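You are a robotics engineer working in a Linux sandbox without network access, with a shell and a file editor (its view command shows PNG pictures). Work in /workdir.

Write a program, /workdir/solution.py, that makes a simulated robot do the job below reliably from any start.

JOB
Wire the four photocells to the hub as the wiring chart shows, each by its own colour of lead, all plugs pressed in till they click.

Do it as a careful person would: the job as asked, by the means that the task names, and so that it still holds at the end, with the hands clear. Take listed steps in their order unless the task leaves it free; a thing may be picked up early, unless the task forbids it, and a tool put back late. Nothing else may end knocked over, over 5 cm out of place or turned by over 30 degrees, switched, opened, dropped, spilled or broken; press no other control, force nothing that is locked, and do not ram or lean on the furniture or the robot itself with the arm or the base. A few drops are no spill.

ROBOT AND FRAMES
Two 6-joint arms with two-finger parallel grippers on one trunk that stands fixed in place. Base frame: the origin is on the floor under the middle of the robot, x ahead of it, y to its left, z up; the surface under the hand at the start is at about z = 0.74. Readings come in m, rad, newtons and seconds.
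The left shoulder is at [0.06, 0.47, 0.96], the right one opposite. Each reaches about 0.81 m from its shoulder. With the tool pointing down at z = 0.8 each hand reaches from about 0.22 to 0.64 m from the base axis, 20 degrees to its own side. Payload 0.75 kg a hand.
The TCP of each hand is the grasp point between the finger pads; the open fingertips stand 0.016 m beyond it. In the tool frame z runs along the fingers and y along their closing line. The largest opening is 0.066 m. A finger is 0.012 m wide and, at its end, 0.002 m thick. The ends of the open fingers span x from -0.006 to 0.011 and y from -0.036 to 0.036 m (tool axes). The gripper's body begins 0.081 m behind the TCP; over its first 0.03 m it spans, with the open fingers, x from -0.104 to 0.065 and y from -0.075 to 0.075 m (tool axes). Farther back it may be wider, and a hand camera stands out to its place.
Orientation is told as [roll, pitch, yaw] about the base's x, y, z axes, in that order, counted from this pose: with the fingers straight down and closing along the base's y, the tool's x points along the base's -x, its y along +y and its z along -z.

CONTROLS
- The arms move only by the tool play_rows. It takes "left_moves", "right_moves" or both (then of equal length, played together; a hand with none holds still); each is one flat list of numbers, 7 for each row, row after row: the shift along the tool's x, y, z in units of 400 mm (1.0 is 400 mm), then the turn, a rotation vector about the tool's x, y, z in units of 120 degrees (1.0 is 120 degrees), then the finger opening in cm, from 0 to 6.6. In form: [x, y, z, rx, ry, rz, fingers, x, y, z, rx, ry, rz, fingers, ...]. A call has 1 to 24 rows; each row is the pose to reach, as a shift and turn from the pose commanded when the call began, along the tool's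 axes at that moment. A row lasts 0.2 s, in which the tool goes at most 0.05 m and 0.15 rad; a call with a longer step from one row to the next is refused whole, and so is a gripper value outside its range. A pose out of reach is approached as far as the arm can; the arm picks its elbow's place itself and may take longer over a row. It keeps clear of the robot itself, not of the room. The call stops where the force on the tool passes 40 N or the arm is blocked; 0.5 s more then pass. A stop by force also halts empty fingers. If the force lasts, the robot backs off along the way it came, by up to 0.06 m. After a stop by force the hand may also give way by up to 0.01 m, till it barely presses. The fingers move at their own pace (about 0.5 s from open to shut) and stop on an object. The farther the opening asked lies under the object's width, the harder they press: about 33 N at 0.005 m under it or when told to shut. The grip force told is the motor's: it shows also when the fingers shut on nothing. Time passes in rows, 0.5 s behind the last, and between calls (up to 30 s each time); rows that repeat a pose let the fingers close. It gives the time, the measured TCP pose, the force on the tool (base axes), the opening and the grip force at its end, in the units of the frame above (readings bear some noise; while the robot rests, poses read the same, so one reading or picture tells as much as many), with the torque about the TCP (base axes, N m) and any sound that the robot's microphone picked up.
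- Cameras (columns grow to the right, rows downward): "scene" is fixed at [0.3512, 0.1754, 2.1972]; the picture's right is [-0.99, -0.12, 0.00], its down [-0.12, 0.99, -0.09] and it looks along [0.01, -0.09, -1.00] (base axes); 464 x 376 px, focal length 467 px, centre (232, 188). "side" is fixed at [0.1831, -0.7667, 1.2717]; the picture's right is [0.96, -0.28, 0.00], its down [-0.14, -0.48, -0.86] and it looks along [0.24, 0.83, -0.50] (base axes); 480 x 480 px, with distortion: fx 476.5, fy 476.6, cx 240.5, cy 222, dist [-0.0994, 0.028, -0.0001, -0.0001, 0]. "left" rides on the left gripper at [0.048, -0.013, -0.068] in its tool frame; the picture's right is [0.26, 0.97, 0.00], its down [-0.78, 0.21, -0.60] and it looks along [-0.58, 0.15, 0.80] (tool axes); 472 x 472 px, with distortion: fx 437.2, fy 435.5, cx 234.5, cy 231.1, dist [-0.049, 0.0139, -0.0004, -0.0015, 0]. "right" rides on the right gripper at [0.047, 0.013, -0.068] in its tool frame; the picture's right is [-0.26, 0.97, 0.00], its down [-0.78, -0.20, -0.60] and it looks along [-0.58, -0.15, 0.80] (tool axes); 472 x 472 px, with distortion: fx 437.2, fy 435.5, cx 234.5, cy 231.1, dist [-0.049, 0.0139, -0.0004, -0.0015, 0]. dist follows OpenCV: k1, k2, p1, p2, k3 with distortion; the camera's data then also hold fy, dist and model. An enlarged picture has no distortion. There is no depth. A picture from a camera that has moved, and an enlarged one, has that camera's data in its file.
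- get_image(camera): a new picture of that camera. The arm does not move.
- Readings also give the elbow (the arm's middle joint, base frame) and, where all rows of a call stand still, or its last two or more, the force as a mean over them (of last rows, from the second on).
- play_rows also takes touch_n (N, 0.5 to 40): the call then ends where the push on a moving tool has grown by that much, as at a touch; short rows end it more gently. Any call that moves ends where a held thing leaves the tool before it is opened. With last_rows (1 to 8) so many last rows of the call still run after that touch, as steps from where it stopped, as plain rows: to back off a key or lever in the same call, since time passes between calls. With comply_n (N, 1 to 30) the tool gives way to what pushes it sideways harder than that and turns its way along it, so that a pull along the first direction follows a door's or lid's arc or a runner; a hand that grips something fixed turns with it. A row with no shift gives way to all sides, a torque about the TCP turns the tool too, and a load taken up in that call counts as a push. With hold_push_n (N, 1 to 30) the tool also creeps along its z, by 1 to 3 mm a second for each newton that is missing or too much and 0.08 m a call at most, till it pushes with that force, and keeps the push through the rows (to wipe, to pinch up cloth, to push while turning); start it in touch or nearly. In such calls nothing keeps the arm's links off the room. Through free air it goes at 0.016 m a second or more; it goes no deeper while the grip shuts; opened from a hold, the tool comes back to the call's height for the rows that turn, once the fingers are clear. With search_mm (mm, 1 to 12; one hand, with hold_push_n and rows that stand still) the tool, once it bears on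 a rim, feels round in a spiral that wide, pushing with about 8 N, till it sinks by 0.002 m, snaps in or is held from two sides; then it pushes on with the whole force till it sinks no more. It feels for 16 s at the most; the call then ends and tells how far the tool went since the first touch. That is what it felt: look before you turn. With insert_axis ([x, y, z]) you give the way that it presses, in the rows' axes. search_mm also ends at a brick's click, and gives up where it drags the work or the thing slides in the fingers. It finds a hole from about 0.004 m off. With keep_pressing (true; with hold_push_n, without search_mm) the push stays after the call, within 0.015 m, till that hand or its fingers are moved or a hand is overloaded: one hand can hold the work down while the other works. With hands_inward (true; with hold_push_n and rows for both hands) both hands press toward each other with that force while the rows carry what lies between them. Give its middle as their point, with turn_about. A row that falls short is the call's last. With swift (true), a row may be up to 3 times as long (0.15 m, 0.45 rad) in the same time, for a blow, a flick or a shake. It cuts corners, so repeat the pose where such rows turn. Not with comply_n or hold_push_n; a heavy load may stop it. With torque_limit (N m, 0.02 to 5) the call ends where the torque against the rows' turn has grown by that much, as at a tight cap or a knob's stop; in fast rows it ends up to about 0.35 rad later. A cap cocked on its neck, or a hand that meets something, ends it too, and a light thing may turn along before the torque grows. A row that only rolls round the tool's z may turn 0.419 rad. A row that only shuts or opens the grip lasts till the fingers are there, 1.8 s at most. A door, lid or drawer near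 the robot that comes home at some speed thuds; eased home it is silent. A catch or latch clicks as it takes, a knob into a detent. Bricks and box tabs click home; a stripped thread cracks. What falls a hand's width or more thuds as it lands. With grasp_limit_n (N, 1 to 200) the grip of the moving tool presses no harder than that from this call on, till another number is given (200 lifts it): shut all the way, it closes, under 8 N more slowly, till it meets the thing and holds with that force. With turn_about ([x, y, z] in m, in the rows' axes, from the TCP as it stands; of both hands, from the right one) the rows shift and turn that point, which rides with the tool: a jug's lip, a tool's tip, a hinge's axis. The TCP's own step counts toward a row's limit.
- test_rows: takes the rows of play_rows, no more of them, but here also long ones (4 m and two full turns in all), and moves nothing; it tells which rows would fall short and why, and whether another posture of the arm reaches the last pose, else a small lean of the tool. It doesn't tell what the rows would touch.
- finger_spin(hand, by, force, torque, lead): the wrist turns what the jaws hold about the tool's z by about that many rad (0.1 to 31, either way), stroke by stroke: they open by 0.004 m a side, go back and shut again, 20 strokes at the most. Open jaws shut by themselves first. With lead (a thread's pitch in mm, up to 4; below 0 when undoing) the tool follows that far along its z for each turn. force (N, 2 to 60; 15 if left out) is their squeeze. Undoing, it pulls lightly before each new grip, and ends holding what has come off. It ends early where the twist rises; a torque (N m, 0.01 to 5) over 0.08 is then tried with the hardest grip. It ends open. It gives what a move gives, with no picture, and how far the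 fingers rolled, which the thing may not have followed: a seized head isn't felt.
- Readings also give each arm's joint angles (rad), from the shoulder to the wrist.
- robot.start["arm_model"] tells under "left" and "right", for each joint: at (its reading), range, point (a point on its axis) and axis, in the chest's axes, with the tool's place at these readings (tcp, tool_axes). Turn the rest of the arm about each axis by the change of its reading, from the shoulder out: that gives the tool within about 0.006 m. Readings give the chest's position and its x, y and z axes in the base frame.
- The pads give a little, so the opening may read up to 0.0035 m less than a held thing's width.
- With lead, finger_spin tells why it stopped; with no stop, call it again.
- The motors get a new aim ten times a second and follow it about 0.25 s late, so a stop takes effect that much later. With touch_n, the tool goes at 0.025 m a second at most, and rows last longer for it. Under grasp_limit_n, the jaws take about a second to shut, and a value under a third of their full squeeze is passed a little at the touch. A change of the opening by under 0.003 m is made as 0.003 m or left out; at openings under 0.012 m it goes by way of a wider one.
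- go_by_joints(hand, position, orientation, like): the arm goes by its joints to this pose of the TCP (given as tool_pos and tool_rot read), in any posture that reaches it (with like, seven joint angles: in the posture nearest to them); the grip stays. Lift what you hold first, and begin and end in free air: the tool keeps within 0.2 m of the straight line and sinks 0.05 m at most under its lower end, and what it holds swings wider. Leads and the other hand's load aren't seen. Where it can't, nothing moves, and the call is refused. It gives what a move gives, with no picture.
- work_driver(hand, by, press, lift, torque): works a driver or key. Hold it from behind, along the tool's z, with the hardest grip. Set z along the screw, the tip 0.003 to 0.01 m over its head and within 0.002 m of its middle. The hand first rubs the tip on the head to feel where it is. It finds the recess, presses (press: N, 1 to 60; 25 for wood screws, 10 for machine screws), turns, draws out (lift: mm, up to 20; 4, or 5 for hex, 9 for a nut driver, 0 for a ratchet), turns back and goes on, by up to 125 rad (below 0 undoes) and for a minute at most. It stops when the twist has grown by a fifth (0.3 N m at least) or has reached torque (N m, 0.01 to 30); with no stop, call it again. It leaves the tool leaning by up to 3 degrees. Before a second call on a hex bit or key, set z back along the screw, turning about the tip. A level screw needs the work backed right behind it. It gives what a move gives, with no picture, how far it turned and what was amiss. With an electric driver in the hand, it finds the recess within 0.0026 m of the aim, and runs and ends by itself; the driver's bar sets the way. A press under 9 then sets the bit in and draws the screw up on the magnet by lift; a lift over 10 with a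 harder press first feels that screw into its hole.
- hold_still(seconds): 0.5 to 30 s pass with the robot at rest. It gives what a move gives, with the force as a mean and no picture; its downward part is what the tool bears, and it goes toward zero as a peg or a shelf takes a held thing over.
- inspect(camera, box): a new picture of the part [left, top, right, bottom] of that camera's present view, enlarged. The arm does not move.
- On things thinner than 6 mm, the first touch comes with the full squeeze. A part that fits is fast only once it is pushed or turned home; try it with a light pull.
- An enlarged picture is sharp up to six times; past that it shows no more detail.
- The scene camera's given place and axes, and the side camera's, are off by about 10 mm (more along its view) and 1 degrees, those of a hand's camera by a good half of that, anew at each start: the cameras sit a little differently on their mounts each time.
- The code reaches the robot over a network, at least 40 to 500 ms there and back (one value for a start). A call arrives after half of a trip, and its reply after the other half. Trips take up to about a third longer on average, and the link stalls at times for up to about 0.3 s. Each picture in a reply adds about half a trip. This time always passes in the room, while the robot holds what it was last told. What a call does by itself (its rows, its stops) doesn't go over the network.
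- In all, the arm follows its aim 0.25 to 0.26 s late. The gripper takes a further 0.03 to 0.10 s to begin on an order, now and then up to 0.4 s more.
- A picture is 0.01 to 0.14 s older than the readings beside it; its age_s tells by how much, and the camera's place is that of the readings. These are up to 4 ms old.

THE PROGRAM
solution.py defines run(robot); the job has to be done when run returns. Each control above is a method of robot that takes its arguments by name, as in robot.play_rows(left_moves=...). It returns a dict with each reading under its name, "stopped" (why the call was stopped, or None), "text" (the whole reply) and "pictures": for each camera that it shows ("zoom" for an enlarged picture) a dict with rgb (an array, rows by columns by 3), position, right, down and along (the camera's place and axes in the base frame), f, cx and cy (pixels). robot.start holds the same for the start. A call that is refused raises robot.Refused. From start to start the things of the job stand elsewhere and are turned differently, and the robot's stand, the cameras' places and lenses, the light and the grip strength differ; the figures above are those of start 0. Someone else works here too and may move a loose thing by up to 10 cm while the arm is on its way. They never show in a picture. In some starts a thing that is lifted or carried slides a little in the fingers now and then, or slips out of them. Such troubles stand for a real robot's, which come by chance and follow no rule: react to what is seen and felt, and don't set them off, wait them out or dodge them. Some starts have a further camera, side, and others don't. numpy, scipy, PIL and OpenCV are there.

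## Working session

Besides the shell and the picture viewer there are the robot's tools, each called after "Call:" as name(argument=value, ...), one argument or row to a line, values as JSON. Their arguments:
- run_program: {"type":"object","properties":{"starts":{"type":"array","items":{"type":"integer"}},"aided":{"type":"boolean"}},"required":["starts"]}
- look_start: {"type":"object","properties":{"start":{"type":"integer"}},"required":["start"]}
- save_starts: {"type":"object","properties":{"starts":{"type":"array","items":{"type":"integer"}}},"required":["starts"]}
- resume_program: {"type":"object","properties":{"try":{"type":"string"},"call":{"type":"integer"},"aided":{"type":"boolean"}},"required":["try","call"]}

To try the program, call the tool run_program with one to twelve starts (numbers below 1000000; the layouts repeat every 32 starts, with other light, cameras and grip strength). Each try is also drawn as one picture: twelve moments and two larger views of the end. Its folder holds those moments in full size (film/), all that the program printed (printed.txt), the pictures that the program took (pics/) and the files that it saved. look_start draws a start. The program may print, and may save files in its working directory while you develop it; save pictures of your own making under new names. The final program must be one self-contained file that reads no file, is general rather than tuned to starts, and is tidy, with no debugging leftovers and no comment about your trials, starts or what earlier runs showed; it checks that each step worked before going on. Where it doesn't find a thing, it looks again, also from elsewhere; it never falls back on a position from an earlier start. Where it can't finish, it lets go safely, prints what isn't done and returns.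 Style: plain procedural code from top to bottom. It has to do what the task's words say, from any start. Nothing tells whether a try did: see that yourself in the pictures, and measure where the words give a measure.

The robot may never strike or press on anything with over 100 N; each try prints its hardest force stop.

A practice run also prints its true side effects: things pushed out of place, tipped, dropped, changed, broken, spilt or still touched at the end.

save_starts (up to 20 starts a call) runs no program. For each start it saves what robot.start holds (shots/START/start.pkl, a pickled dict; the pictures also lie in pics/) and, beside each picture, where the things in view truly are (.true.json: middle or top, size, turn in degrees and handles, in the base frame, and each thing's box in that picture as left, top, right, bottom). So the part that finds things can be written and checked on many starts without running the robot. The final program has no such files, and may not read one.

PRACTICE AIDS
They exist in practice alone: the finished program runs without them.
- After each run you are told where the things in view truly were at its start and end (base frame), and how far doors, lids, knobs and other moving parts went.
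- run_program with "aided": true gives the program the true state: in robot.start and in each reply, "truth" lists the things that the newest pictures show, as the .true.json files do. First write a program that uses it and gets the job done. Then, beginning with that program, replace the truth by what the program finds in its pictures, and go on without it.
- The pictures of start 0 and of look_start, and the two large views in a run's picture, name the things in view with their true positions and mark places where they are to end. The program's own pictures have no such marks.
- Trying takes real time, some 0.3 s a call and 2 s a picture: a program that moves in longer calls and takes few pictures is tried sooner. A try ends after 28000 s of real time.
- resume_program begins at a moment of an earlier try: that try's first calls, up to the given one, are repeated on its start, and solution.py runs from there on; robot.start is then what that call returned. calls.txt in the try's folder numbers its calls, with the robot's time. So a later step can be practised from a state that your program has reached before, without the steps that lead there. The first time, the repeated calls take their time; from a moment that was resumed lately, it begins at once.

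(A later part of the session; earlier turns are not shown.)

```bash
cd /workdir && cat src/50_rig.py src/55_plugs.py src/60_survey.py
```

```text
# ---------------------------------------------------------------- the rig

# The rig's frame: on its plate under the middle of the row of ports, x toward the photocells.
PLATE_Z = TABLE_Z + 0.008
PORTS = np.array([[0, (2.5 - k) * 0.038, 0.038] for k in range(6)])
CELLS = np.array([[0.112, (1.5 - k) * 0.074, 0.0717] for k in range(4)])
CELL_NAMES = ("LANE", "WIDE", "PUSHER", "OUTFEED")
PORT_NAMES = tuple(f"port {k + 1}" for k in range(6))
SOCKETS = dict(zip(CELL_NAMES + PORT_NAMES, (*CELLS, *PORTS)))
HOLE_RADIUS = 0.00316


def socket_place(name):
    return apply(known.rig, SOCKETS[name])


def rig_outline(eye, with_holes=True):
    """Edges of labels, photocells, hub and socket holes, as seen from eye (in the rig's frame)."""
    parts = []
    for x, y, top in CELLS:
        label = [[0.0662, y - 0.0339, 0], [0.0861, y - 0.0339, 0], [0.0861, y + 0.0339, 0], [0.0662, y + 0.0339, 0]]
        parts += [segment(label[k], label[(k + 1) % 4], 5 if k % 2 else 3, "yellow") for k in range(4)]
        spot = [[0.111, y + 0.011, 0], [0.1013, y + 0.011, 0], [0.1013, y - 0.011, 0], [0.111, y - 0.011, 0]]
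        parts += [segment(a, b, 2, "red") for a, b in zip(spot, spot[1:])]
        across = unit(np.cross(UP, [x, y, 0] - eye))
        for s in (1, -1):
            for radius, low, high, name in [(0.00767, top - 0.009, top - 0.002, "dark"), (0.0087, 0.016, 0.026, "red")]:
                foot = [x, y, 0] + s * radius * across
                parts.append(segment(*[foot + high * UP, foot + low * UP][::s], 2, name))
    if with_holes:
        parts += [arc(socket, HOLE_RADIUS, np.arange(10) * np.pi / 5, "dark") for socket in SOCKETS.values()]
    parts.append(segment([0.0144, -0.12, 0.0263], [0.0144, 0.12, 0.0263], 8, "dark"))
    for s in (1, -1):
        z = 0 if s * eye[1] > 0.1245 else 0.0263
        parts.append(segment(*[[0.012, s * 0.1245, z], [-0.03, s * 0.1245, z]][::s], 4, "dark"))
    return joined(parts)


def rig_outline_for(view, with_holes=True):
    return lambda T: rig_outline(apply(inverse(T), view["pose"][:3, 3]), with_holes)


def rig_from_above(view, guess, reach):
    """The rig's pose within reach of a guess in a view from far above, and the fit's share."""
    pixel = np.linalg.norm(guess[:3, 3] - view["pose"][:3, 3]) / view["f"]
    span, best = np.arange(-reach, reach, 3 * pixel), (None, -1)
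    for yaw in np.arange(-0.15, 0.16, 0.03):
        T = guess @ pose(about_z(yaw))
        found = best_shift(view, rig_outline_for(view, False)(T), T, grid(span, span, [0]), 2.5)
        best = max(best, found, key=lambda f: f[1])
    return fit_outline(view, rig_outline_for(view), best[0], [0.01, 0.01, 0.003, 0.003, 0.003, 0.05], (4, 3, 2))


def rig_from_near(view, guess, wide):
    """The rig's pose in a hand's view, and the fit's share; wide searches far around the guess."""
    span, slack, fits = np.arange(-0.048, 0.049, 0.004), [0.02] * 3 + [0.06] * 3, []
    for yaw in (-0.09, -0.045, 0, 0.045, 0.09) if wide else (0,):
        T = guess @ pose(about_z(yaw))
        if wide:
            T, _ = best_shift(view, rig_outline_for(view, False)(T), T, grid(span, span, span[6:19:3]), 6)
        T, _ = fit_outline(view, rig_outline_for(view, False), T, slack, (12, 10, 8, 6))
        fits.append(fit_outline(view, rig_outline_for(view), T, slack, (5, 4, 3)))
    return max(fits, key=lambda f: f[1])


def note_sighting(hand, view, T):
    """Keep where the rig's edges lie in a hand's view, for calibrate."""
    points, tangents, names = rig_outline_for(view)(T)
    pixels, normals = edge_pixels(view, T, points, tangents)
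    offsets, strength = find_edges(view, pixels, normals, names, 3)
    good = in_view(view, pixels, 5) & (strength > 2.5) & (np.abs(offsets) < 2)
    known.sightings.append(dict(hand=hand, tool=read_tool(hand), joints=read_joints(hand), f=view["f"],
                                centre=view["centre"], points=points[good], normals=normals[good],
                                pixels=(pixels + offsets[:, None] * normals)[good]))


def calibrate():
    """Fit the rig's place, the joints' zero errors and the cameras' mounts to all sightings."""
    spread = np.r_[0.05, 0.05, 0.001, 0.1,
                   np.tile([0.02, 0.01, 0.01, 0.05, 0.05, 0.05] + [0.0007] * 3 + [0.005] * 3, 2)]

    def unpack(x):
        x = x * spread
        arms = dict(zip(SIDE, x[4:].reshape(2, 12)))
        return (nudged(known.rig_guess, [*x[:3], 0, 0, x[3]]), {hand: arms[hand][:6] for hand in SIDE},
                {hand: nudged(known.finger_mount[hand], arms[hand][6:]) for hand in SIDE})

    def misfit(x):
        rig, offsets, mounts = unpack(x)
        errors = [x]
        for seen in known.sightings:
            hand = seen["hand"]
            camera = corrected(hand, seen["tool"], seen["joints"], offsets[hand]) @ mounts[hand]
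            pixels = project(dict(seen, pose=camera), apply(rig, seen["points"]))
            errors.append(((pixels - seen["pixels"]) * seen["normals"]).sum(1) / 6)
        return np.concatenate(errors)

    fit = least_squares(misfit, known.calibration)
    known.calibration = fit.x
    known.rig, known.offsets, known.mount = unpack(fit.x)
    return 6 * np.sqrt(np.mean(fit.fun[len(spread):] ** 2))


# ---------------------------------------------------------------- seeing plugs

# A plug's frame: in the middle of its body, z toward the pin.
COLOURS = ("red", "green", "blue", "yellow")
PLUG_RADIUS, PLUG_FACE, PLUG_TIP = 0.00628, 0.015, 0.024
LYING_Z = TABLE_Z + PLUG_RADIUS

# Spots (along, across) that show the lead's colour, and spots around the plug that don't.
ON_PLUG = np.r_[grid([-0.012, -0.007, -0.002, 0.003], [-0.0045, 0, 0.0045]), grid([-0.017, -0.021, -0.025], [0])]
OFF_PLUG = np.r_[grid([-0.011, -0.003, 0.005, 0.013], [-0.0085, 0.0085]), grid([-0.02, -0.024], [-0.006, 0.006]),
                 grid([0.0205], [-0.003, 0, 0.003]), grid([0.026], [0])]
RIBBED = grid([0.008, 0.012], [-0.004, -0.002, 0, 0.002, 0.004])


def plug_outline(eye, colour):
    """Edges of a plug's body and boot, as seen from eye (in the plug's frame)."""
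    parts, facing = [], np.arctan2(eye[1], eye[0])
    for r0, z0, r1, z1, count in ((PLUG_RADIUS, -0.013, PLUG_RADIUS, 0.0037, 8), (0.003, -0.024, 0.0036, -0.019, 3)):
        for s in (1, -1):
            out = about_z(facing + s * np.arccos(min(1, r0 / np.hypot(*eye[:2]))))[:, 0]
            parts.append(segment(*[r0 * out + z0 * UP, r1 * out + z1 * UP][::s], count, colour))
    for z, radius, s in ((PLUG_FACE, 0.00606, 1), (-0.0145, 0.0059, -1)):
        beyond = s * (eye[2] - z) > 0
        angles = facing + np.pi * beyond + np.radians([-64, -55, -46, 46, 55, 64])
        parts.append(arc(z * UP, radius, angles, colour, s if beyond else -s))
    parts.append(arc(0.00475 * UP, PLUG_RADIUS, facing + np.radians(np.linspace(-55, 55, 10)), colour, -1))
    return joined(parts)


def colour_share(view, colour):
    """From 0 to 1, how surely each pixel has the colour."""
    return np.clip(channel(view, colour) / (0.3 * (channel(view, "top") + 25)) - 0.25, 0, 1)


def likeliest_plug(view, colour, centres, axes):
    """Of all these centres with all these axes, the pose that looks most like a plug, and its score (to 1)."""
    share = colour_share(view, colour)
    centres, axes = np.repeat(centres, len(axes), 0), np.tile(axes, (len(centres), 1))
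    across = unit(np.cross(axes, centres - view["pose"][:3, 3]))

    def mean_at(spots, unseen):
        pixels = project(view, centres[:, None] + spots[:, :1] * axes[:, None] + spots[:, 1:] * across[:, None])
        return np.where(in_view(view, pixels, 0), nearest(share, pixels), unseen).mean(1)

    score = mean_at(ON_PLUG, 0.3) - mean_at(OFF_PLUG, 0.1) - 0.5 * np.maximum(0, 0.3 - mean_at(RIBBED, 0.3))
    best = np.argmax(score)
    return frame_along(axes[best], centres[best]), score[best]


def fit_plug(view, colour, T, shift=0.01, tilt=0.3):
    """A plug's exact pose in a near view, and the fit's share."""
    return fit_outline(view, lambda P: plug_outline(apply(inverse(P), view["pose"][:3, 3]), colour), T,
                       [shift] * 3 + [tilt, tilt, 0.001], (9, 6, 4, 3, 3))


def level_directions(count):
    angles = np.arange(count) * 2 * np.pi / count
    return np.column_stack([np.cos(angles), np.sin(angles), 0 * angles])


def thick_spots(view, colour, distance):
    """Pixels in the middle of coloured patches that are thicker than a cord."""
    depth = cv2.distanceTransform(colour_mask(view, colour).astype(np.uint8), cv2.DIST_L2, 5)
    patches, count = ndimage.label(depth > 0.0036 * view["f"] / distance)
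    return [np.array(spot[::-1]) for spot in ndimage.center_of_mass(depth, patches, range(1, count + 1))]


def lying_plugs(view, colour):
    """Poses of the plugs of one colour that lie in a view, as if on the table."""
    eye, span, found = view["pose"][:3, 3], np.arange(-0.009, 0.0091, 0.0015), []
    distance = np.linalg.norm(on_level(view, view["centre"], LYING_Z) - eye)
    for spot in thick_spots(view, colour, distance):
        place = on_level(view, spot, LYING_Z)
        if np.linalg.norm(place - eye) < 2 * distance:
            T, score = likeliest_plug(view, colour, place + grid(span, span, [0]), level_directions(36))
            if score > 0.62 and all(np.linalg.norm(T[:3, 3] - other[:3, 3]) > 0.012 for other in found):
                found.append(T)
    return found


def held_plug(hand, colour):
    """The pose of the plug between the fingers, in the tool frame, or None if there is none."""
    if not 0.008 < width(hand) < 0.016:
        return None
    view = as_view(take(hand), known.balance[hand])
    view["pose"] = known.mount[hand]
    angles = np.radians(np.arange(10, 171, 8))
    T, _ = likeliest_plug(view, colour, grid(np.arange(-0.016, 0.0221, 0.001), [0], np.arange(-0.008, 0.0321, 0.002)),
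                          np.column_stack([np.sin(angles), 0 * angles, np.cos(angles)]))
    T, share = fit_plug(view, colour, T)
    return T if share > 0.5 and abs(T[1, 3]) < 0.003 else None


# ---------------------------------------------------------------- getting to know the bench

OPEN = 0.066


def park_pose(hand):
    return pose(aim(0, np.pi / 2), [0.27, 0.57 * SIDE[hand], 1.0])


def begin(robot):
    known.robot, known.last = robot, robot.start
    known.opening = {hand: OPEN for hand in SIDE}
    known.offsets = {hand: np.zeros(6) for hand in SIDE}
    known.wound = {hand: np.zeros(6) for hand in SIDE}
    known.balance = {name: grey_balance(picture["rgb"]) for name, picture in robot.start["pictures"].items()}
    known.finger_mount, known.sightings, known.calibration = {}, [], np.zeros(28)
    known.scene_error, known.chart, known.seated, known.held = pose(), None, {}, {}


def find_mounts():
    """Park the hands, and find each hand's camera from how it sees the open fingers on the way."""
    views = {hand: [as_view(known.robot.start["pictures"][hand])] for hand in SIDE}
    nominal = {hand: inverse(read_tool(hand)) @ views[hand][0]["pose"] for hand in SIDE}
    for shift in ([0.1, 0, 0], [0.05, 0, -0.08], [0, 0, 0]):
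        glide({hand: shifted(park_pose(hand), shift) for hand in SIDE})
        for hand in SIDE:
            views[hand].append(as_view(take(hand)))
    for hand in SIDE:
        known.finger_mount[hand], share = fit_mount(views[hand], nominal[hand], width(hand))
        if share < 0.5:
            raise Trouble(f"the {hand} camera does not show its fingers")
    known.mount = dict(known.finger_mount)


def find_rig():
    """Find the rig in the scene camera. Returns the enlarged view of it."""
    picture = take("scene")
    known.balance["scene"] = grey_balance(picture["rgb"])
    known.scene = as_view(picture, known.balance["scene"])
    rig = pose(p=[0.37, 0, PLATE_Z])
    for span, reach in ((0.75, 0.25), (0.4, 0.02)):
        view = scene_view(apply(rig, [0.05, 0, 0]), span)
        rig, share = rig_from_above(view, pose(p=rig[:3, 3]), reach)
    if share < 0.4:
        raise Trouble("the rig is not in view")
    known.rig = known.rig_guess = pose(about_z(turn_of(rig[:3, :3])[2]), [*rig[:2, 3], PLATE_Z])
    return view, rig


def sight_rig(hand, wide=False):
    """Look at the rig with a hand's camera and improve the calibration. Tells whether it was seen."""
    view = hand_view(hand)
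    T, share = rig_from_near(view, known.rig, wide)
    if share < 0.5:
        return False
    note_sighting(hand, view, T)
    calibrate()
    return True


def survey_rig(hand):
    """Look at the rig from several postures, which shows the errors of the arm's readings."""
    seen = 0
    for heading, dip, back, up in ((0.3, 1.57, 0.15, 0.22), (0.9, 1.57, 0.08, 0.19), (1.2, 0.9, 0.2, 0.15),
                                   (0.8, 1.1, 0.16, 0.15), (0.2, 0.9, 0.15, 0.14), (0.1, 1.2, 0.1, 0.2)):
        heading *= -SIDE[hand]
        T = pose(aim(heading, dip), apply(known.rig, [0.05, 0, up]) - about_z(heading) @ [back, 0, 0])
        glide({hand: T})
        rest()
        seen += sight_rig(hand, wide=seen < 2)
    glide({hand: park_pose(hand)})
    if seen < 3:
        raise Trouble(f"the {hand} camera does not find the rig")


def survey():
    find_mounts()
    view, rig = find_rig()
    for hand in SIDE:
        survey_rig(hand)
    rig, _ = fit_outline(view, rig_outline_for(view), rig, [0.01, 0.01, 0.02, 0.01, 0.01, 0.05], (3, 2, 2))
    known.scene_error = known.rig @ inverse(rig)
    known.scene["pose"] = known.scene_error @ known.scene["pose"]
```

```bash
cd /workdir && cat src/65_room.py src/70_steps.py exp/dbg.py exp/e7.py exp/e9.py dev.py lg.py build.sh
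```

```text
# ---------------------------------------------------------------- room for the hand

def box_points(low, high, spacing=0.012):
    return grid(*[np.linspace(a, b, int((b - a) / spacing) + 2) for a, b in zip(low, high)])


# The gripper without its fingers, in the tool frame: rail, motor and wrist, bracket.
GRIPPER = np.r_[box_points([-0.026, -0.075, -0.111], [0.026, 0.075, -0.081]),
                box_points([-0.03, -0.035, -0.22], [0.03, 0.035, -0.111], 0.025),
                box_points([-0.1045, -0.021, -0.115], [-0.03, 0.021, -0.0957], 0.015)]
CAMERA_BODY = box_points([-0.012, -0.012, -0.022], [0.012, 0.012, 0])

# Hub, photocells with their rail, and plate, as boxes in the rig's frame.
RIG_BOXES = [([-0.034, -0.125, 0], [0.015, 0.125, 0.027]), ([-0.008, -0.103, 0], [0.008, 0.103, 0.038]),
             ([0.098, -0.15, 0], [0.158, 0.15, 0.05]), ([-0.048, -0.154, -0.008], [0.16, 0.154, 0])] + [
    ([x - 0.009, y - 0.009, 0], [x + 0.009, y + 0.009, z]) for x, y, z in CELLS]
PLATFORM = ([-0.5, -0.7, 0.77], [0.187, 0.7, 0.832])


def hand_points(hand, opening):
    """Points all over a hand but for its very fingertips, in the tool frame."""
    fingers = [[x, s * (opening / 2 + 0.002 + 0.446 * min(back, 0.05) * out), 0.016 - back]
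               for back in np.arange(0.015, 0.09, 0.01) for s in (1, -1) for out in (0, 1)
               for x in (-0.002 - 0.351 * back, 0.008 + 0.2 * back)]
    return np.r_[GRIPPER, apply(known.mount[hand], CAMERA_BODY), fingers]


def box_distance(points, low, high):
    beyond = np.maximum(low - points, points - high)
    return np.min(np.linalg.norm(np.maximum(beyond, 0), axis=-1) + np.minimum(beyond.max(-1), 0))


def clearance(points, plugged=()):
    """The least distance of points from the rig, the plugs in it, the chart and the robot's platform."""
    boxes = RIG_BOXES + [(SOCKETS[name] - [0.006, 0.006, 0], SOCKETS[name] + [0.006, 0.006, 0.048]) for name in plugged]
    on_rig = apply(inverse(known.rig), points)
    gaps = [box_distance(on_rig, *box) for box in boxes] + [box_distance(points, *PLATFORM)]
    if known.chart is not None:
        gaps.append(box_distance(apply(inverse(known.chart), points), *CHART_BOX))
    return min(gaps)


def ease(hand, T, opening, plugged=()):
    """How well a pose suits the arm and the room: below 0 it won't do, 1 is ample."""
    margin = -strain(hand, T) / 0.35
    if margin < 0:
        return margin
    return min(margin, 1, (clearance(apply(T, hand_points(hand, opening)), plugged) - 0.003) / 0.012)


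# ---------------------------------------------------------------- poses for taking and plugging

LEAN = np.radians(36)
FINGERTIPS = np.array([[-0.002, 0, 0.016], [0.008, 0, 0.016]])


def grasp_pose(plug, R, depth):
    """The tool pose with axes R in which the fingertips reach that deep past a plug's axis."""
    axis = plug[:3, 2]
    inward = unit(R[:, 2] - (R[:, 2] @ axis) * axis)
    corner = max(FINGERTIPS @ R.T, key=lambda c: c @ inward)
    return pose(R, plug[:3, 3] - 0.004 * axis + depth * inward - corner)


def lying_grasp(plug, lean, reverse=False):
    """The tool pose for a lying plug, leaning back over its cord, with the camera on the pin's side or in reverse."""
    axis = plug[:3, 2]
    R = aim(np.arctan2(-axis[1], -axis[0]), np.pi / 2 + lean)
    return grasp_pose(plug, R @ about_z(np.pi * reverse), 0.0048)


def upright_grasp(centre, heading):
    """The tool pose for a plug that hangs or stands with its pin down."""
    return grasp_pose(frame_along(-UP, centre), aim(heading, LEAN), 0.008)


USUAL_HOLD = inverse(upright_grasp(np.zeros(3), 0)) @ frame_along(-UP)


def upright_pose(held, tip, heading):
    """The tool pose in which the held plug points down with its tip at a place."""
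    R = aim(heading, np.pi / 2 - np.arctan2(held[0, 2], held[2, 2]))
    R = swing(R @ held[:3, 2], -UP) @ R
    return pose(R, tip - R @ apply(held, PLUG_TIP * UP))


def best_heading(hand, rate):
    """The heading that rates best, with a liking for those from the hand's own front corner, and its rating."""
    rated = [(heading, rate(heading)) for heading in np.radians(np.arange(-110, 111, 5))]
    return max(rated, key=lambda r: r[1] - 0.2 * abs(r[0] + 0.6 * SIDE[hand]))


def plug_in_heading(hand, socket, held, plugged):
    def rate(heading):
        home = upright_pose(held, socket_place(socket) - 0.009 * UP, heading)
        return min(ease(hand, home, 0.024, plugged), -strain(hand, shifted(home, 0.06 * UP)) / 0.25)

    return best_heading(hand, rate)


# ---------------------------------------------------------------- handling plugs

def other(hand):
    return "right" if hand == "left" else "left"


def rise(hand, z):
    if tool(hand)[2, 3] < z - 0.01:
        glide({hand: shifted(tool(hand), (z - tool(hand)[2, 3]) * UP)})


def park(hand):
    rise(hand, 0.98)
    known.opening[hand] = OPEN
    glide({hand: park_pose(hand)})


def backed_off(T, back, up=0.0):
    return shifted(T, up * UP - back * T[:3, 2])


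def close_on(hand, plug):
    """Shut the fingers on a plug, which they bring to the middle between them."""
    set_fingers(hand, 0)
    seen = inverse(tool(hand)) @ plug
    known.held[hand] = frame_along(seen[:3, 2] * [1, 0, 1], seen[:3, 3] * [1, 0, 1])


def pick_up(hand, colour, plug, lean, reverse):
    """Close the fingers on a lying plug. Tells whether they have it."""
    known.opening[hand] = 0.05
    grasp = lying_grasp(plug, lean, reverse)
    glide({hand: backed_off(grasp, 0.08, 0.12)})
    glide({hand: backed_off(grasp, 0.05, 0.02)})
    view = hand_view(hand)
    near = [T for T in lying_plugs(view, colour) if np.linalg.norm(T[:3, 3] - plug[:3, 3]) < 0.025]
    if not near:
        return False
    plug, share = fit_plug(view, colour, near[0])
    log("pick look", plug[:3, 3], plug[:3, 2], share)
    known.opening[hand] = 0.03
    settle(hand, backed_off(lying_grasp(plug, lean, reverse), 0.012, 0.006), 0.002, 3)
    plug, share = fit_plug(hand_view(hand), colour, plug)
    log("pick look", plug[:3, 3], plug[:3, 2], share)
    if share < 0.5:
        return False
    grasp = lying_grasp(plug, lean, reverse)
    for back in (0.006, 0.002, 0, 0):
        move(hand, backed_off(grasp, back, back / 2), 0.005)
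        log("pick error", tool(hand)[:3, 3] - backed_off(grasp, back, back / 2)[:3, 3])
    close_on(hand, plug)
    move(hand, backed_off(tool(hand), 0.04, 0.005), 0.015)
    return held_plug(hand, colour) is not None


def hanging_plug(hand, colour, guess, reach):
    """The pose of the plug that hangs within reach of a guess, or None."""
    view, span = hand_view(hand), np.linspace(-reach, reach, 31)
    T, score = likeliest_plug(view, colour, guess + grid(span, span, span[::3]) @ view["pose"][:3, :3].T, -UP[None])
    T, share = fit_plug(view, colour, T)
    log("hanging", T[:3, 3], T[:3, 2], score, share)
    return T if share > 0.5 else None


def take_hanging(hand, colour):
    """The other hand lifts its lead till the far plug hangs free, and this hand takes that plug."""
    holder = other(hand)
    at = tool(holder)[:3, 3]
    R = aim(-1.2 * SIDE[holder], 0.3)
    rise(holder, 0.95)
    glide({holder: pose(R, [0.33, at[1], 1.34])})
    glide({holder: pose(R, [0.30, 0.05 * SIDE[holder], 1.34])}, 0.025)
    centre = np.array([0.32, 0, 0.975])
    heading, _ = best_heading(hand, lambda h: min(ease(hand, backed_off(upright_grasp(centre, h), back), OPEN)
                                                  for back in (0, 0.1)))
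    forward = about_z(heading)[:, 0]
    known.opening[hand] = OPEN
    glide({hand: shifted(upright_grasp(centre, heading), 0.02 * UP - 0.1 * forward)})
    rest(2)
    for reach, back in ((0.05, 0.04), (0.012, 0.022), (0.008, 0)):
        plug = hanging_plug(hand, colour, centre, reach)
        if plug is None:
            return False
        centre = plug[:3, 3]
        known.opening[hand] = 0.04
        settle(hand, shifted(upright_grasp(centre, heading), -back * forward), 0.0015, 3)
    close_on(hand, plug)
    move_by(holder, -0.05 * UP)
    return held_plug(hand, colour) is not None


def plug_in(hand, colour, socket, waiting=None):
    """Press the held plug into a socket. Tells whether it clicked home."""
    held, place = held_plug(hand, colour), socket_place(socket)
    heading, rating = plug_in_heading(hand, socket, held, known.seated)
    log("plug in", hand, socket, np.degrees(heading), rating, held[:3, 3], held[:3, 2])
    over = upright_pose(held, place, heading)
    over[2, 3] = PLATE_Z + 0.16
    rise(hand, over[2, 3])
    glide({hand: over, **(waiting or {})}, 0.025)
    glide({hand: upright_pose(held, place + 0.025 * UP, heading)}, 0.015)
    held = held_plug(hand, colour)
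    log("held", held[:3, 3], held[:3, 2])
    for height in (0.012, 0.007, 0.004):
        move(hand, upright_pose(held, place + height * UP, heading))
        log("tip error", apply(tool(hand) @ held, PLUG_TIP * UP) - place)
    settle(hand, upright_pose(held, place + 0.002 * UP, heading), 0.0008, 3)
    log("tip error", apply(tool(hand) @ held, PLUG_TIP * UP) - place)
    snap(hand, tag=socket)
    move(hand, upright_pose(held, place - 0.005 * UP, heading), 0.003)
    log("tip error", apply(tool(hand) @ held, PLUG_TIP * UP) - place, known.last[hand + "_ft_force"], known.last.get("heard"))
    axis = [float(v) for v in held[:3, 2]]
    if apply(tool(hand) @ held, PLUG_TIP * UP)[2] > place[2] - 0.002:
        reply = play({hand: [pose()] * 2}, hold_push_n=22, search_mm=5, insert_axis=axis)
        log("searched", reply.get("heard"), reply.get(f"the {hand} tool went since the first touch"), reply["stopped"])
    else:
        reply = play({hand: [pose()] * 8}, hold_push_n=22, insert_axis=axis)
        log("pushed", reply.get("heard"), reply["stopped"], reply[hand + "_ft_force"], reply[hand + "_mean force"])
        extra()
    held = held_plug(hand, colour)
    log("face error", apply(tool(hand) @ held, PLUG_FACE * UP) - place, held[:3, 3], held[:3, 2])
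    set_fingers(hand, 0.024)
    known.seated[socket] = colour
    move(hand, backed_off(tool(hand), 0.05), 0.015)
    move(hand, backed_off(tool(hand), 0.04, 0.08), 0.025)
    return "snap" in str(reply.get("heard"))


# ======== development helpers (not part of the final program)
import pickle, time, os
np.set_printoptions(precision=4, suppress=True, linewidth=200)
LOG = []
def truth(name, r=None):
    return [t for t in (r or known.last).get('truth', []) if t['name'] == name]
def true_plugs(c, r=None):
    out = []
    for t in truth(c + ' plug', r):
        yaw, tilt = np.radians([t.get('yaw', 0), t.get('tilt', 0)])
        out.append((np.array(t['centre']), t.get('yaw'), t.get('tilt')))
    return out
def say(h, tag=''):
    r = known.last; T = tool(h)
    print(tag, r['time_s'], T[:3, 3], 'z', T[:3, 2].round(3), 'F', r[h + '_ft_force'], 'w', r[h + '_width'], r[h + '_grip_force'], r['stopped'] or '')
def extra(r=None):
    r = r or known.last
    log('   ', {k: v for k, v in r.items() if k not in ('text', 'truth', 'pictures', 'time_s', 'stopped') and not k.startswith(('left_', 'right_', 'chest')) and 'joints allow' not in k})
def snap(cam, box=None, tag=''):
    r = known.robot.inspect(camera=cam, box=[int(b) for b in box]) if box is not None else known.robot.get_image(camera=cam)
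    p = r['pictures']['zoom' if box is not None else cam]
    LOG.append(dict(cam=cam, tag=tag, pic=p, truth=r.get('truth'), tool={h: tool(h) for h in SIDE}, width={h: width(h) for h in SIDE}))
    return r
def around(cam, X, size, tag=''):
    c = known.cams[cam]; d = np.array(X) - c['position']; z = d @ c['along']
    u = c['cx'] + c['f'] * (d @ c['right']) / z; v = c['cy'] + c['f'] * (d @ c['down']) / z
    H, W = c['rgb'].shape[:2]
    u = np.clip(u, size / 2, W - size / 2); v = np.clip(v, size / 2, H - size / 2)
    return snap(cam, [u - size / 2, v - size / 2, u + size / 2, v + size / 2], tag)
def dump():
    pickle.dump(LOG, open('log.pkl', 'wb'))
    save_state()
def save_state(name='state.pkl'):
    pickle.dump({k: v for k, v in vars(known).items() if k not in ('robot',)}, open(name, 'wb'))
def show_calibration():
    log('rig', known.rig[:3, 3], turn_of(known.rig[:3, :3])[2], 'rms', calibrate(), 'sightings', len(known.sightings))
    for h in SIDE: log(h, np.degrees(known.offsets[h]).round(2), known.mount[h][:3, 3])
def resume(robot, path):
    vars(known).update(pickle.load(open(path, 'rb')))
    known.robot = robot
    rest()
OUT = open('trace.txt', 'w')
def log(*a):
    print(round(known.last['time_s']), *[np.round(x, 3) if isinstance(x, float) else x for x in a], file=OUT, flush=True)

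TAG = ['']
_take = take
def take(camera, box=None):
    p = _take(camera, box)
    LOG.append(dict(cam=camera, tag=TAG[0], pic=dict(p, rgb=cv2.imencode('.png', p['rgb'])[1]), t=known.last['time_s'], tool={h: tool(h) for h in SIDE},
                    width={h: width(h) for h in SIDE}, held=dict(getattr(known, 'held', {})), seated=dict(known.seated)))
    return p
_held=held_plug
def held_plug(hand,colour):
    TAG[0]='held '+colour; T=_held(hand,colour); TAG[0]=''
    return known.held[hand]
def table_plugs(colour):
    out=[]
    for y in (0.33,-0.3):
        for T in lying_plugs(scene_view(np.array([0.38,y,0.75]),0.55),colour):
            if all(np.linalg.norm(T[:3,3]-o[:3,3])>.02 for o in out) and abs(T[1,3]-known.rig[1,3])>0.12 and T[0,3]<0.55: out.append(T)
    log(colour,[T[:2,3].round(3) for T in out])
    return out
def grab(hand,colour):
    c=[(ease(hand,lying_grasp(T,LEAN),0.03,known.seated),i,T) for i,T in enumerate(table_plugs(colour))]
    log('ease',[x[0] for x in c]); ok=pick_up(hand,colour,max(c)[2],LEAN,False); log('picked',ok); assert ok
def shot(tag):
    around('scene',apply(known.rig,[0.05,0,0]),150,'shot '+tag)
def wait_pose(hand,socket):
    p=socket_place(socket)
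    return pose(aim(-1.0*SIDE[hand],0.6),[known.rig[0,3]+0.03,p[1]+0.2*SIDE[hand],0.96])
def run(robot):
    begin(robot); known.cams=robot.start['pictures']; survey(); show_calibration(); save_state('state0.pkl')
    try:
        for colour,picker,s1,s2 in (('blue','left','port 6','PUSHER'),('yellow','right','LANE','port 5')):
            grab(picker,colour); h=other(picker)
            ok=take_hanging(h,colour); log('taken',ok); snap(h); assert ok
            plug_in(h,colour,s1,{picker:wait_pose(picker,s1)}); park(h)
            plug_in(picker,colour,s2); park(picker); shot(colour)
        for colour,h,s1,s2 in (('green','left','port 1','WIDE'),('red','right','OUTFEED','port 3')):
            for s in (s1,s2):
                grab(h,colour); plug_in(h,colour,s); park(h); shot(colour)
    except Exception as e:
        import traceback; traceback.print_exc(file=OUT); print('FAILED',repr(e))
    finally:
        dump()
def jac(h,q):
    T=tool_at(h,q);J=[]
    for e in np.eye(6):
        U=tool_at(h,q+1e-5*e);J.append(np.r_[U[:3,3]-T[:3,3],turn_of(U[:3,:3]@T[:3,:3].T)]/1e-5)
    return np.array(J).T
def run(robot):
    resume(robot,'/workdir/runs/014_start3/state.pkl'); h='left'; known.opening={'left':0,'right':OPEN}
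    q0=joints_for(h,read_tool(h)); J=jac(h,q0); C=q0.copy(); out=[]
    def goto(c):
        nonlocal C
        r=play({h:[inverse(tool_at(h,C))@tool_at(h,c)]*2}); C=c.copy()
        out.append([C-q0,joints_for(h,read_tool(h))-q0,J.T@np.r_[r[h+'_ft_force'],r[h+'_wrist_torque']],np.r_[r[h+'_ft_force'],r[h+'_wrist_torque']]])
        if r['stopped'] or r.get('heard'): log(r['stopped'],r.get('heard'))
    goto(q0)
    for j in range(6):
        for a in (1,0,-1,0): goto(q0+a*np.eye(6)[j]*np.radians([1,1,1,2,2,2][j])*np.sign(-J[2,j]+1e-9)*(1 if a>0 else .6))
    np.save('k.npy',out)
import glob,pickle,json,time
for f in sorted(glob.glob('/workdir/src/*.py')): exec(compile(open(f).read(),f,'exec'))
from mont import mont
np.set_printoptions(precision=4,suppress=True,linewidth=220)
def rtool(h,r): return pose(Rotation.from_euler('xyz',r[h+'_tool_rot']).as_matrix()@FINGERS_DOWN,r[h+'_tool_pos'])
def draw(view,T,outline,im=None,k=1,col=(255,0,255)):
    if im is None: im=cv2.resize(np.clip(view['rgb'],0,255).astype('u1'),None,fx=k,fy=k,interpolation=cv2.INTER_CUBIC)
    px,n=edge_pixels(view,T,outline[0],outline[1])
    for p,d in zip((px+.5)*k-.5,n):
        if np.abs(p).max()<5000:
            cv2.line(im,tuple(np.round(p*16).astype(int)),tuple(np.round((p+3*d)*16).astype(int)),(0,255,255),1,cv2.LINE_AA,4)
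            cv2.circle(im,tuple(np.round(p*16).astype(int)),14,col,-1,cv2.LINE_AA,4)
    return im
def logs(run):
    L=pickle.load(open(f'/workdir/runs/{run}/log.pkl','rb'))
    for e in L:
        if e['pic']['rgb'].ndim<3: e['pic']['rgb']=cv2.imdecode(e['pic']['rgb'],1)
    return L
def state(run): vars(known).update(pickle.load(open(f'/workdir/runs/{run}/state.pkl','rb')))
# lg.py RUN COLS [index | tag-substring ...]
import sys
exec(open('dev.py').read())
L=logs(sys.argv[1]);A=sys.argv[3:]
idx=[i for a in A for i in ([int(a)%len(L)] if a.lstrip('-').isdigit() else [i for i,e in enumerate(L) if a in e['cam']+':'+e['tag']])]
if not A: print([(i,e['cam'],e['tag'],round(e.get('t',0))) for i,e in enumerate(L)]); sys.exit()
ims=[]
for i in idx:
    im=L[i]['pic']['rgb'].copy();cv2.putText(im,f"{i} {L[i]['tag']} {L[i].get('t','')}",(4,im.shape[0]-6),0,.5,(255,0,255),1);ims.append(im)
mont(ims,int(sys.argv[2]),'tmp/a.png')
#!/bin/sh
# ./build.sh            -> final solution.py from src/
# ./build.sh exp/x.py   -> src/ + debugging helpers + experiment
cd /workdir
if [ $# -eq 0 ]; then cat src/*.py > solution.py; else cat src/*.py exp/dbg.py "$@" > solution.py; fi
python -c "import ast;ast.parse(open('solution.py').read())"; wc -l solution.py
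```

```bash
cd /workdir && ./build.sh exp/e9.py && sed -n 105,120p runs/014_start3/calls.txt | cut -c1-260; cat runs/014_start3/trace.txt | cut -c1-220
```

```text
1052 solution.py
105 140.5 s get_image
106 141.5 s play_rows
107 142.3 s play_rows
108 143.1 s play_rows
109 143.9 s play_rows
110 144.0 s get_image
111 145.2 s play_rows
112 162.3 s play_rows
113 162.3 s get_image
114 164.3 s play_rows
115 165.7 s play_rows
116 167.3 s play_rows
117 168.1 s play_rows
118 172.4 s play_rows
119 172.4 s inspect
120 172.6 s inspect
61 rig [0.4006 0.03   0.7485] 0.002 rms 0.509 sightings 12
61 left [ 0.07  0.22 -0.38 -0.28  0.48  1.28] [ 0.0483 -0.0136 -0.061 ]
61 right [ 0.56  0.34 -0.27 -1.6  -0.15  0.42] [ 0.0423  0.0075 -0.0622]
61 blue [array([0.264, 0.298]), array([0.275, 0.345])]
61 ease [1, 1]
64 pick look [0.2746 0.3442 0.7477] [-0.9741  0.2261  0.    ] 1.0
66 pick look [0.2749 0.3442 0.7476] [-0.9739  0.2265 -0.012 ] 0.977
67 pick error [0.0009 0.0002 0.0003]
68 pick error [-0.0002  0.0004 -0.0002]
69 pick error [-0.001  -0.     -0.0008]
70 pick error [ 0.0001 -0.0001 -0.0001]
72 picked True
88 hanging [0.34   0.0456 0.9643] [ 0.2272 -0.0726 -0.9711] 0.77008444 1.0
91 hanging [0.3412 0.0468 0.9638] [ 0.2545 -0.0521 -0.9657] 0.9702082 0.977
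93 hanging [0.3411 0.0468 0.9637] [ 0.2631 -0.0349 -0.9641] 1.0 0.932
96 taken True
96 plug in right port 6 5.0 1 [0.0071 0.     0.0118] [ 0.664  -0.      0.7477]
102 held [0.0071 0.     0.0118] [ 0.664  -0.      0.7477]
103 tip error [0.0016 0.0016 0.0125]
104 tip error [0.0009 0.0004 0.0072]
104 tip error [ 0.     -0.0012  0.0051]
107 tip error [0.0008 0.001  0.0026]
108 tip error [ 0.001  -0.0002 -0.0003] [-2.9, -1.1, 8.7] None
126 searched snap [-0.002, -0.0001, -0.0097] stopped in row 2 (right hand): it sank and bears again, or is held from two sides; the commanded pose is now the measured one
126 face error [-0.     -0.0002 -0.0009] [0.0071 0.     0.0118] [ 0.664  -0.      0.7477]
134 plug in left PUSHER -15.0 0.874 [0.0042 0.     0.015 ] [ 0.8044 -0.      0.5942]
140 held [0.0042 0.     0.015 ] [ 0.8044 -0.      0.5942]
142 tip error [ 0.0001 -0.0014  0.011 ]
142 tip error [-0.0018  0.0001  0.0055]
143 tip error [0.0005 0.0006 0.0056]
144 tip error [0.0005 0.0001 0.0021]
145 tip error [ 0.0017 -0.0004  0.0006] [-1.0, 0.6, 7.5] None
162 searched None [-0.0013, 0.0008, -0.0047] None
162 face error [ 0.0008 -0.0001  0.0048] [0.0042 0.     0.015 ] [ 0.8044 -0.      0.5942]
172 yellow [array([ 0.426, -0.384]), array([ 0.41, -0.34])]
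172 ease [np.float64(0.8126213866795171), np.float64(0.8313761011892121)]
178 pick look [ 0.4083 -0.3417  0.7467] [-0.9208 -0.3899  0.0103] 1.0
180 pick look [ 0.4076 -0.3415  0.7452] [-0.9201 -0.3918  0.0025] 0.957
182 pick error [ 0.0014 -0.0001  0.0024]
183 pick error [-0.0014 -0.0012 -0.0004]
184 pick error [-0.0009  0.0002  0.0003]
184 pick error [ 0.0002  0.0012 -0.0009]
187 picked True
203 hanging [ 0.3298 -0.0351  0.9604] [-0.0326  0.0238 -0.9992] 0.9840776 0.977
206 hanging [ 0.3309 -0.0353  0.9603] [-0.0407  0.0144 -0.9991] 0.9956748 0.932
208 hanging [ 0.3304 -0.0349  0.9604] [-0.0109 -0.0056 -0.9999] 0.9972056 0.932
212 taken True
212 plug in left LANE 0.0 1 [0.0046 0.     0.0109] [ 0.8154 -0.      0.5789]
218 held [0.0046 0.     0.0109] [ 0.8154 -0.      0.5789]
219 tip error [0.0007 0.0004 0.0113]
220 tip error [0.0006 0.0004 0.0065]
220 tip error [-0.0006  0.0005  0.0052]
223 tip error [-0.0005  0.0003  0.0012]
224 tip error [ 0.0018  0.     -0.0001] [-6.7, 5.9, 6.8] None
235 searched snap [-0.0019, 0.0007, -0.0074] stopped in row 2 (left hand): it sank and bears again, or is held from two sides; the commanded pose is now the measured one
235 face error [ 0.0026 -0.0002  0.0018] [0.0046 0.     0.0109] [ 0.8154 -0.      0.5789]
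243 plug in right port 5 -15.0 0.783 [ 0.0047 -0.      0.014 ] [ 0.8122 -0.      0.5834]
253 held [ 0.0047 -0.      0.014 ] [ 0.8122 -0.      0.5834]
254 tip error [0.001  0.0005 0.0136]
255 tip error [0.0002 0.0009 0.007 ]
256 tip error [ 0.     -0.0016  0.0022]
258 tip error [ 0.0002 -0.0009  0.0004]
259 tip error [-0.0001 -0.0005 -0.0005] [-2.5, -8.2, 4.4] None
263 searched snap [0.0, 0.0002, -0.0063] stopped in row 2 (right hand): it sank and bears again, or is held from two sides; the commanded pose is now the measured one
263 face error [ 0.0008 -0.0003 -0.0005] [ 0.0047 -0.      0.014 ] [ 0.8122 -0.      0.5834]
274 green [array([0.409, 0.265]), array([0.387, 0.308])]
274 ease [np.float64(0.9855922774571281), 1]
278 pick look [0.3849 0.3068 0.7483] [-0.9024 -0.4307 -0.0105] 0.937
279 pick look [0.3847 0.3067 0.7475] [-0.903  -0.4294 -0.0168] 0.977
280 pick error [-0.0003  0.0007  0.0008]
281 pick error [-0.0006 -0.0004 -0.    ]
282 pick error [ 0.0008 -0.0008  0.0006]
283 pick error [-0.0003 -0.0003 -0.0008]
285 picked True
285 plug in left port 1 -10.0 1 [ 0.0039 -0.      0.0136] [ 0.7972 -0.      0.6037]
296 held [ 0.0039 -0.      0.0136] [ 0.7972 -0.      0.6037]
297 tip error [0.0004 0.0013 0.0103]
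298 tip error [-0.0001  0.0001  0.006 ]
299 tip error [ 0.0007 -0.0019  0.0066]
301 tip error [-0.0005  0.0004  0.0009]
302 tip error [ 0.003  -0.0034  0.0008] [0.0, -1.0, 5.1] None
317 searched snap [-0.0033, 0.0037, -0.0124] stopped in row 2 (left hand): it sank and bears again, or is held from two sides; the commanded pose is now the measured one
317 face error [ 0.0014  0.     -0.0021] [ 0.0039 -0.      0.0136] [ 0.7972 -0.      0.6037]
326 green [array([0.41 , 0.227])]
326 ease [np.float64(-2.176890898817618)]
332 pick look [0.4087 0.227  0.7509] [-0.789   0.5798 -0.2033] 0.986
335 pick look [0.4084 0.2269 0.7507] [-0.7817  0.5785 -0.233 ] 0.966
338 pick error [ 0.0098 -0.0157  0.0271]
340 pick error [ 0.0113 -0.0174  0.0284]
341 pick error [ 0.0131 -0.0191  0.0325]
344 pick error [ 0.0117 -0.0178  0.0307]
346 picked True
346 plug in left WIDE -5.0 1 [0.007  0.     0.0522] [ 0.7129 -0.      0.7013]
355 held [0.007  0.     0.0522] [ 0.7129 -0.      0.7013]
355 tip error [ 0.0006 -0.0004  0.0174]
356 tip error [0.0006 0.0004 0.0069]
357 tip error [-0.001   0.0018  0.0009]
359 tip error [-0.0002 -0.0008  0.002 ]
361 tip error [-0.0005 -0.0021 -0.0013] [-0.6, 0.6, 1.6] None
373 searched None None None
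373 face error [ 0.0006  0.     -0.073 ] [0.007  0.     0.0522] [ 0.7129 -0.      0.7013]
382 red [array([ 0.392, -0.21 ]), array([ 0.392, -0.162])]
382 ease [np.float64(0.6053356853737986), np.float64(0.34636058429090283)]
387 pick look [ 0.3916 -0.2105  0.7474] [-0.9992  0.0384 -0.0079] 1.0
388 pick look [ 0.3911 -0.2105  0.7467] [-0.9993  0.0372 -0.008 ] 0.934
389 pick error [-0.0012  0.0007 -0.0019]
390 pick error [ 0.0011 -0.0008  0.0008]
391 pick error [-0.0001  0.0001 -0.0003]
392 pick error [-0.0006  0.0001 -0.0013]
394 picked True
394 plug in right OUTFEED 80.0 1 [ 0.0043 -0.      0.013 ] [0.8015 0.     0.598 ]
405 held [ 0.0043 -0.      0.013 ] [0.8015 0.     0.598 ]
406 tip error [-0.0002 -0.0003  0.0112]
406 tip error [0.0002 0.0005 0.0078]
407 tip error [-0.0003 -0.0007  0.0028]
410 tip error [ 0.0003 -0.0003  0.0018]
411 tip error [ 0.0006  0.     -0.0004] [-1.6, -4.8, 8.0] None
428 searched None [-0.0018, -0.0024, -0.0045] None
428 face error [-0.0002 -0.0016  0.0043] [ 0.0043 -0.      0.013 ] [0.8015 0.     0.598 ]
438 red [array([ 0.394, -0.145]), array([ 0.514, -0.108])]
438 ease [np.float64(-1.802492382077985), np.float64(-1.3149953391278868)]
444 pick look [ 0.5096 -0.0948  0.7701] [-0.9315 -0.1368  0.3371] 0.675
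450 pick look [ 0.5096 -0.0948  0.7701] [-0.9315 -0.1368  0.3371] 0.0
450 picked False
Traceback (most recent call last):
  File "solution.py", line 1065, in run
    grab(h,colour); plug_in(h,colour,s); park(h); shot(colour)
    ~~~~^^^^^^^^^^
  File "solution.py", line 1049, in grab
    log('ease',[x[0] for x in c]); ok=pick_up(hand,colour,max(c)[2],LEAN,False); log('picked',ok); assert ok
                                                                                                          ^^
AssertionError
```

Call:
resume_program(
  try="014_start3",
  call=113,
  aided=true,
)

```text
start 3: the program ran to its end; ended at 189 s after 26 calls; force stops 0; side effects: blue cell lead a is still touched; picture: runs/015_start3/film.png
truly, at the start (base frame, m): yellow lead middle [0.533, -0.315, 0.743]; yellow plug middle [0.407, -0.341, 0.746], turned -67.0 degrees; yellow plug middle [0.426, -0.385, 0.746], turned -67.0 degrees; green lead middle [0.508, 0.339, 0.743]; green plug middle [0.384, 0.307, 0.746], turned -64.0 degrees; green plug middle [0.405, 0.263, 0.746], turned -64.0 degrees; blue lead middle [0.387, 0.342, 0.743]; blue plug middle [0.275, 0.344, 0.746], turned -103.0 degrees; blue plug middle [0.264, 0.297, 0.746], turned -103.0 degrees; red lead middle [0.517, -0.192, 0.743]; red plug middle [0.393, -0.162, 0.746], turned -93.0 degrees; red plug middle [0.39, -0.21, 0.746], turned -93.0 degrees; wiring chart middle [0.697, 0.067, 0.873], turned -85.0 degrees
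truly, at the end (base frame, m): yellow lead middle [0.533, -0.315, 0.743]; yellow plug middle [0.407, -0.341, 0.746], turned -67.0 degrees; yellow plug middle [0.426, -0.385, 0.746], turned -67.0 degrees; green lead middle [0.508, 0.339, 0.743]; green plug middle [0.384, 0.306, 0.747], turned -64.0 degrees; green plug middle [0.405, 0.263, 0.746], turned -64.0 degrees; blue lead middle [0.471, 0.019, 0.819]; blue plug middle [0.511, -0.006, 0.841], turned -104.0 degrees; blue plug middle [0.4, -0.065, 0.801], turned 161.0 degrees; red lead middle [0.517, -0.192, 0.743]; red plug middle [0.393, -0.162, 0.746], turned -93.0 degrees; red plug middle [0.39, -0.21, 0.746], turned -93.0 degrees; wiring chart middle [0.697, 0.067, 0.873], turned -85.0 degrees; short belt module middle [0.325, -0.77, 0.747], turned -91.0 degrees; long belt module middle [0.235, -0.785, 0.747], turned -88.0 degrees; long belt module middle [0.415, -0.785, 0.747], turned -91.0 degrees
```

```bash
cd /workdir && cat runs/015_start3/trace.txt; python -c "
import numpy as np
np.set_printoptions(precision=2,suppress=True,linewidth=220)
k=np.load('runs/015_start3/k.npy')
for r in k: print(np.degrees(r[0]),np.degrees(r[1]),r[2],r[3][:3])
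"
```

```text
[0. 0. 0. 0. 0. 0.] [ 0.03  0.05 -0.07  0.06  0.12  0.02] [-0.82 -7.4  -4.01 -1.09  0.82 -0.07] [-0.5  2.  11.9]
[1. 0. 0. 0. 0. 0.] [-0.01  0.    0.02 -0.04 -0.04 -0.06] [-1.12 -7.59 -5.56 -1.42  0.27 -0.08] [ 4.7 -2.9 11.1]
[0. 0. 0. 0. 0. 0.] [-0.07 -0.06  0.14 -0.18 -0.29  0.08] [-0.15 -7.67 -4.04 -1.04  0.69 -0.08] [-1.7  1.8 12.5]
[-0.6  0.   0.   0.   0.   0. ] [-0.08 -0.04  0.16 -0.35 -0.3   0.09] [-0.38 -7.26 -4.12 -1.09  0.5  -0.08] [-0.3  1.1 11.5]
[0. 0. 0. 0. 0. 0.] [-0.09 -0.01 -0.    0.21 -0.2  -0.04] [ 0.23 -6.65 -3.21 -0.73  0.5   0.02] [-2.9  2.5 11. ]
[0. 1. 0. 0. 0. 0.] [-0.14  0.06  0.17 -0.77 -0.46  0.36] [-0.65 -9.43 -4.37 -1.1   1.1  -0.01] [-3.5  5.  15.7]
[0. 0. 0. 0. 0. 0.] [-0.12  0.09  0.11 -0.69 -0.34  0.39] [-0.6  -6.05 -3.63 -0.99  0.39 -0.06] [0.7 0.6 9.3]
[ 0.  -0.6  0.   0.   0.   0. ] [-0.15  0.02  0.15 -0.44 -0.42  0.48] [-0.72 -5.43 -4.15 -1.08  0.07 -0.  ] [ 3.6 -2.4  7.5]
[0. 0. 0. 0. 0. 0.] [-0.16  0.01  0.19 -0.5  -0.49  0.5 ] [-0.27 -6.74 -4.5  -1.07  0.17 -0.02] [ 1.8 -1.6 10.2]
[0. 0. 1. 0. 0. 0.] [-0.21 -0.14  0.62 -1.22 -0.84  0.77] [-0.6  -8.09 -7.11 -1.59 -0.54  0.09] [ 8.  -7.5 10.6]
[0. 0. 0. 0. 0. 0.] [-0.26 -0.16  0.59 -0.94 -0.95  0.7 ] [-1.48 -6.67 -2.79 -0.84  1.11 -0.06] [-2.1  5.7 11.3]
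[ 0.   0.  -0.6  0.   0.   0. ] [-0.14  0.07  0.17 -0.55 -0.43  0.41] [-1.28 -7.21 -1.95 -0.67  1.53 -0.11] [-6.   9.6 13.2]
[0. 0. 0. 0. 0. 0.] [-0.14  0.1   0.06 -0.3  -0.33  0.42] [-0.95 -6.59 -3.31 -0.79  0.81  0.03] [-1.   2.9 10.8]
[0. 0. 0. 2. 0. 0.] [-0.27 -0.   -0.02  0.66 -0.53  0.9 ] [-1.19 -7.64 -5.17 -1.38  0.4  -0.06] [ 3.3 -1.  11.3]
[0. 0. 0. 0. 0. 0.] [-0.22  0.03  0.2  -0.47 -0.65  0.78] [-0.28 -7.56 -4.24 -1.03  0.37 -0.08] [-0.3  1.1 12.2]
[ 0.   0.   0.  -1.2  0.   0. ] [-0.13  0.06  0.29 -0.95 -0.55  0.61] [-0.33 -6.98 -3.01 -0.61  0.75  0.05] [-3.3  4.2 12. ]
[0. 0. 0. 0. 0. 0.] [-0.1   0.08  0.21 -0.84 -0.38  0.64] [-1.26 -6.65 -3.67 -1.04  0.63 -0.08] [ 0.6  2.4 10.5]
[ 0.  0.  0.  0. -2.  0.] [-0.55 -0.02  0.34 -0.59 -1.61  0.65] [-1.18 -7.63 -3.74 -1.09  1.15 -0.18] [-1.1  3.4 12.9]
[0. 0. 0. 0. 0. 0.] [-0.42  0.01  0.48 -1.33 -1.3   1.3 ] [-1.17 -5.03 -4.86 -1.21 -0.46 -0.01] [ 7.6 -5.2  6.1]
[0.  0.  0.  0.  1.2 0. ] [-0.11  0.04  0.35 -0.77 -0.43  1.03] [-0.26 -4.43 -4.16 -0.96 -0.66  0.1 ] [ 5.1 -4.4  5.2]
[0. 0. 0. 0. 0. 0.] [-0.15  0.04  0.39 -0.85 -0.58  1.09] [-0.41 -6.81 -4.03 -0.9   0.45  0.08] [ 0.1  0.4 10.6]
[0. 0. 0. 0. 0. 2.] [-0.19  0.02  0.43 -0.83 -0.58  2.72] [-1.53 -6.75 -3.46 -1.03  0.82 -0.1 ] [ 0.1  3.6 10.9]
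[0. 0. 0. 0. 0. 0.] [-0.16  0.08  0.3  -0.66 -0.51  1.58] [-0.45 -7.08 -4.06 -0.85  0.54  0.11] [-0.3  0.8 11.2]
[ 0.   0.   0.   0.   0.  -1.2] [-0.16  0.05  0.35 -0.73 -0.66  0.44] [-1.34 -6.46 -3.3  -0.66  0.69  0.2 ] [-0.4  3.4 10.3]
[0. 0. 0. 0. 0. 0.] [-0.18  0.04  0.3  -0.41 -0.65  0.26] [-1.28 -5.41 -3.5  -0.98  0.44 -0.03] [2.3 0.4 8. ]
```

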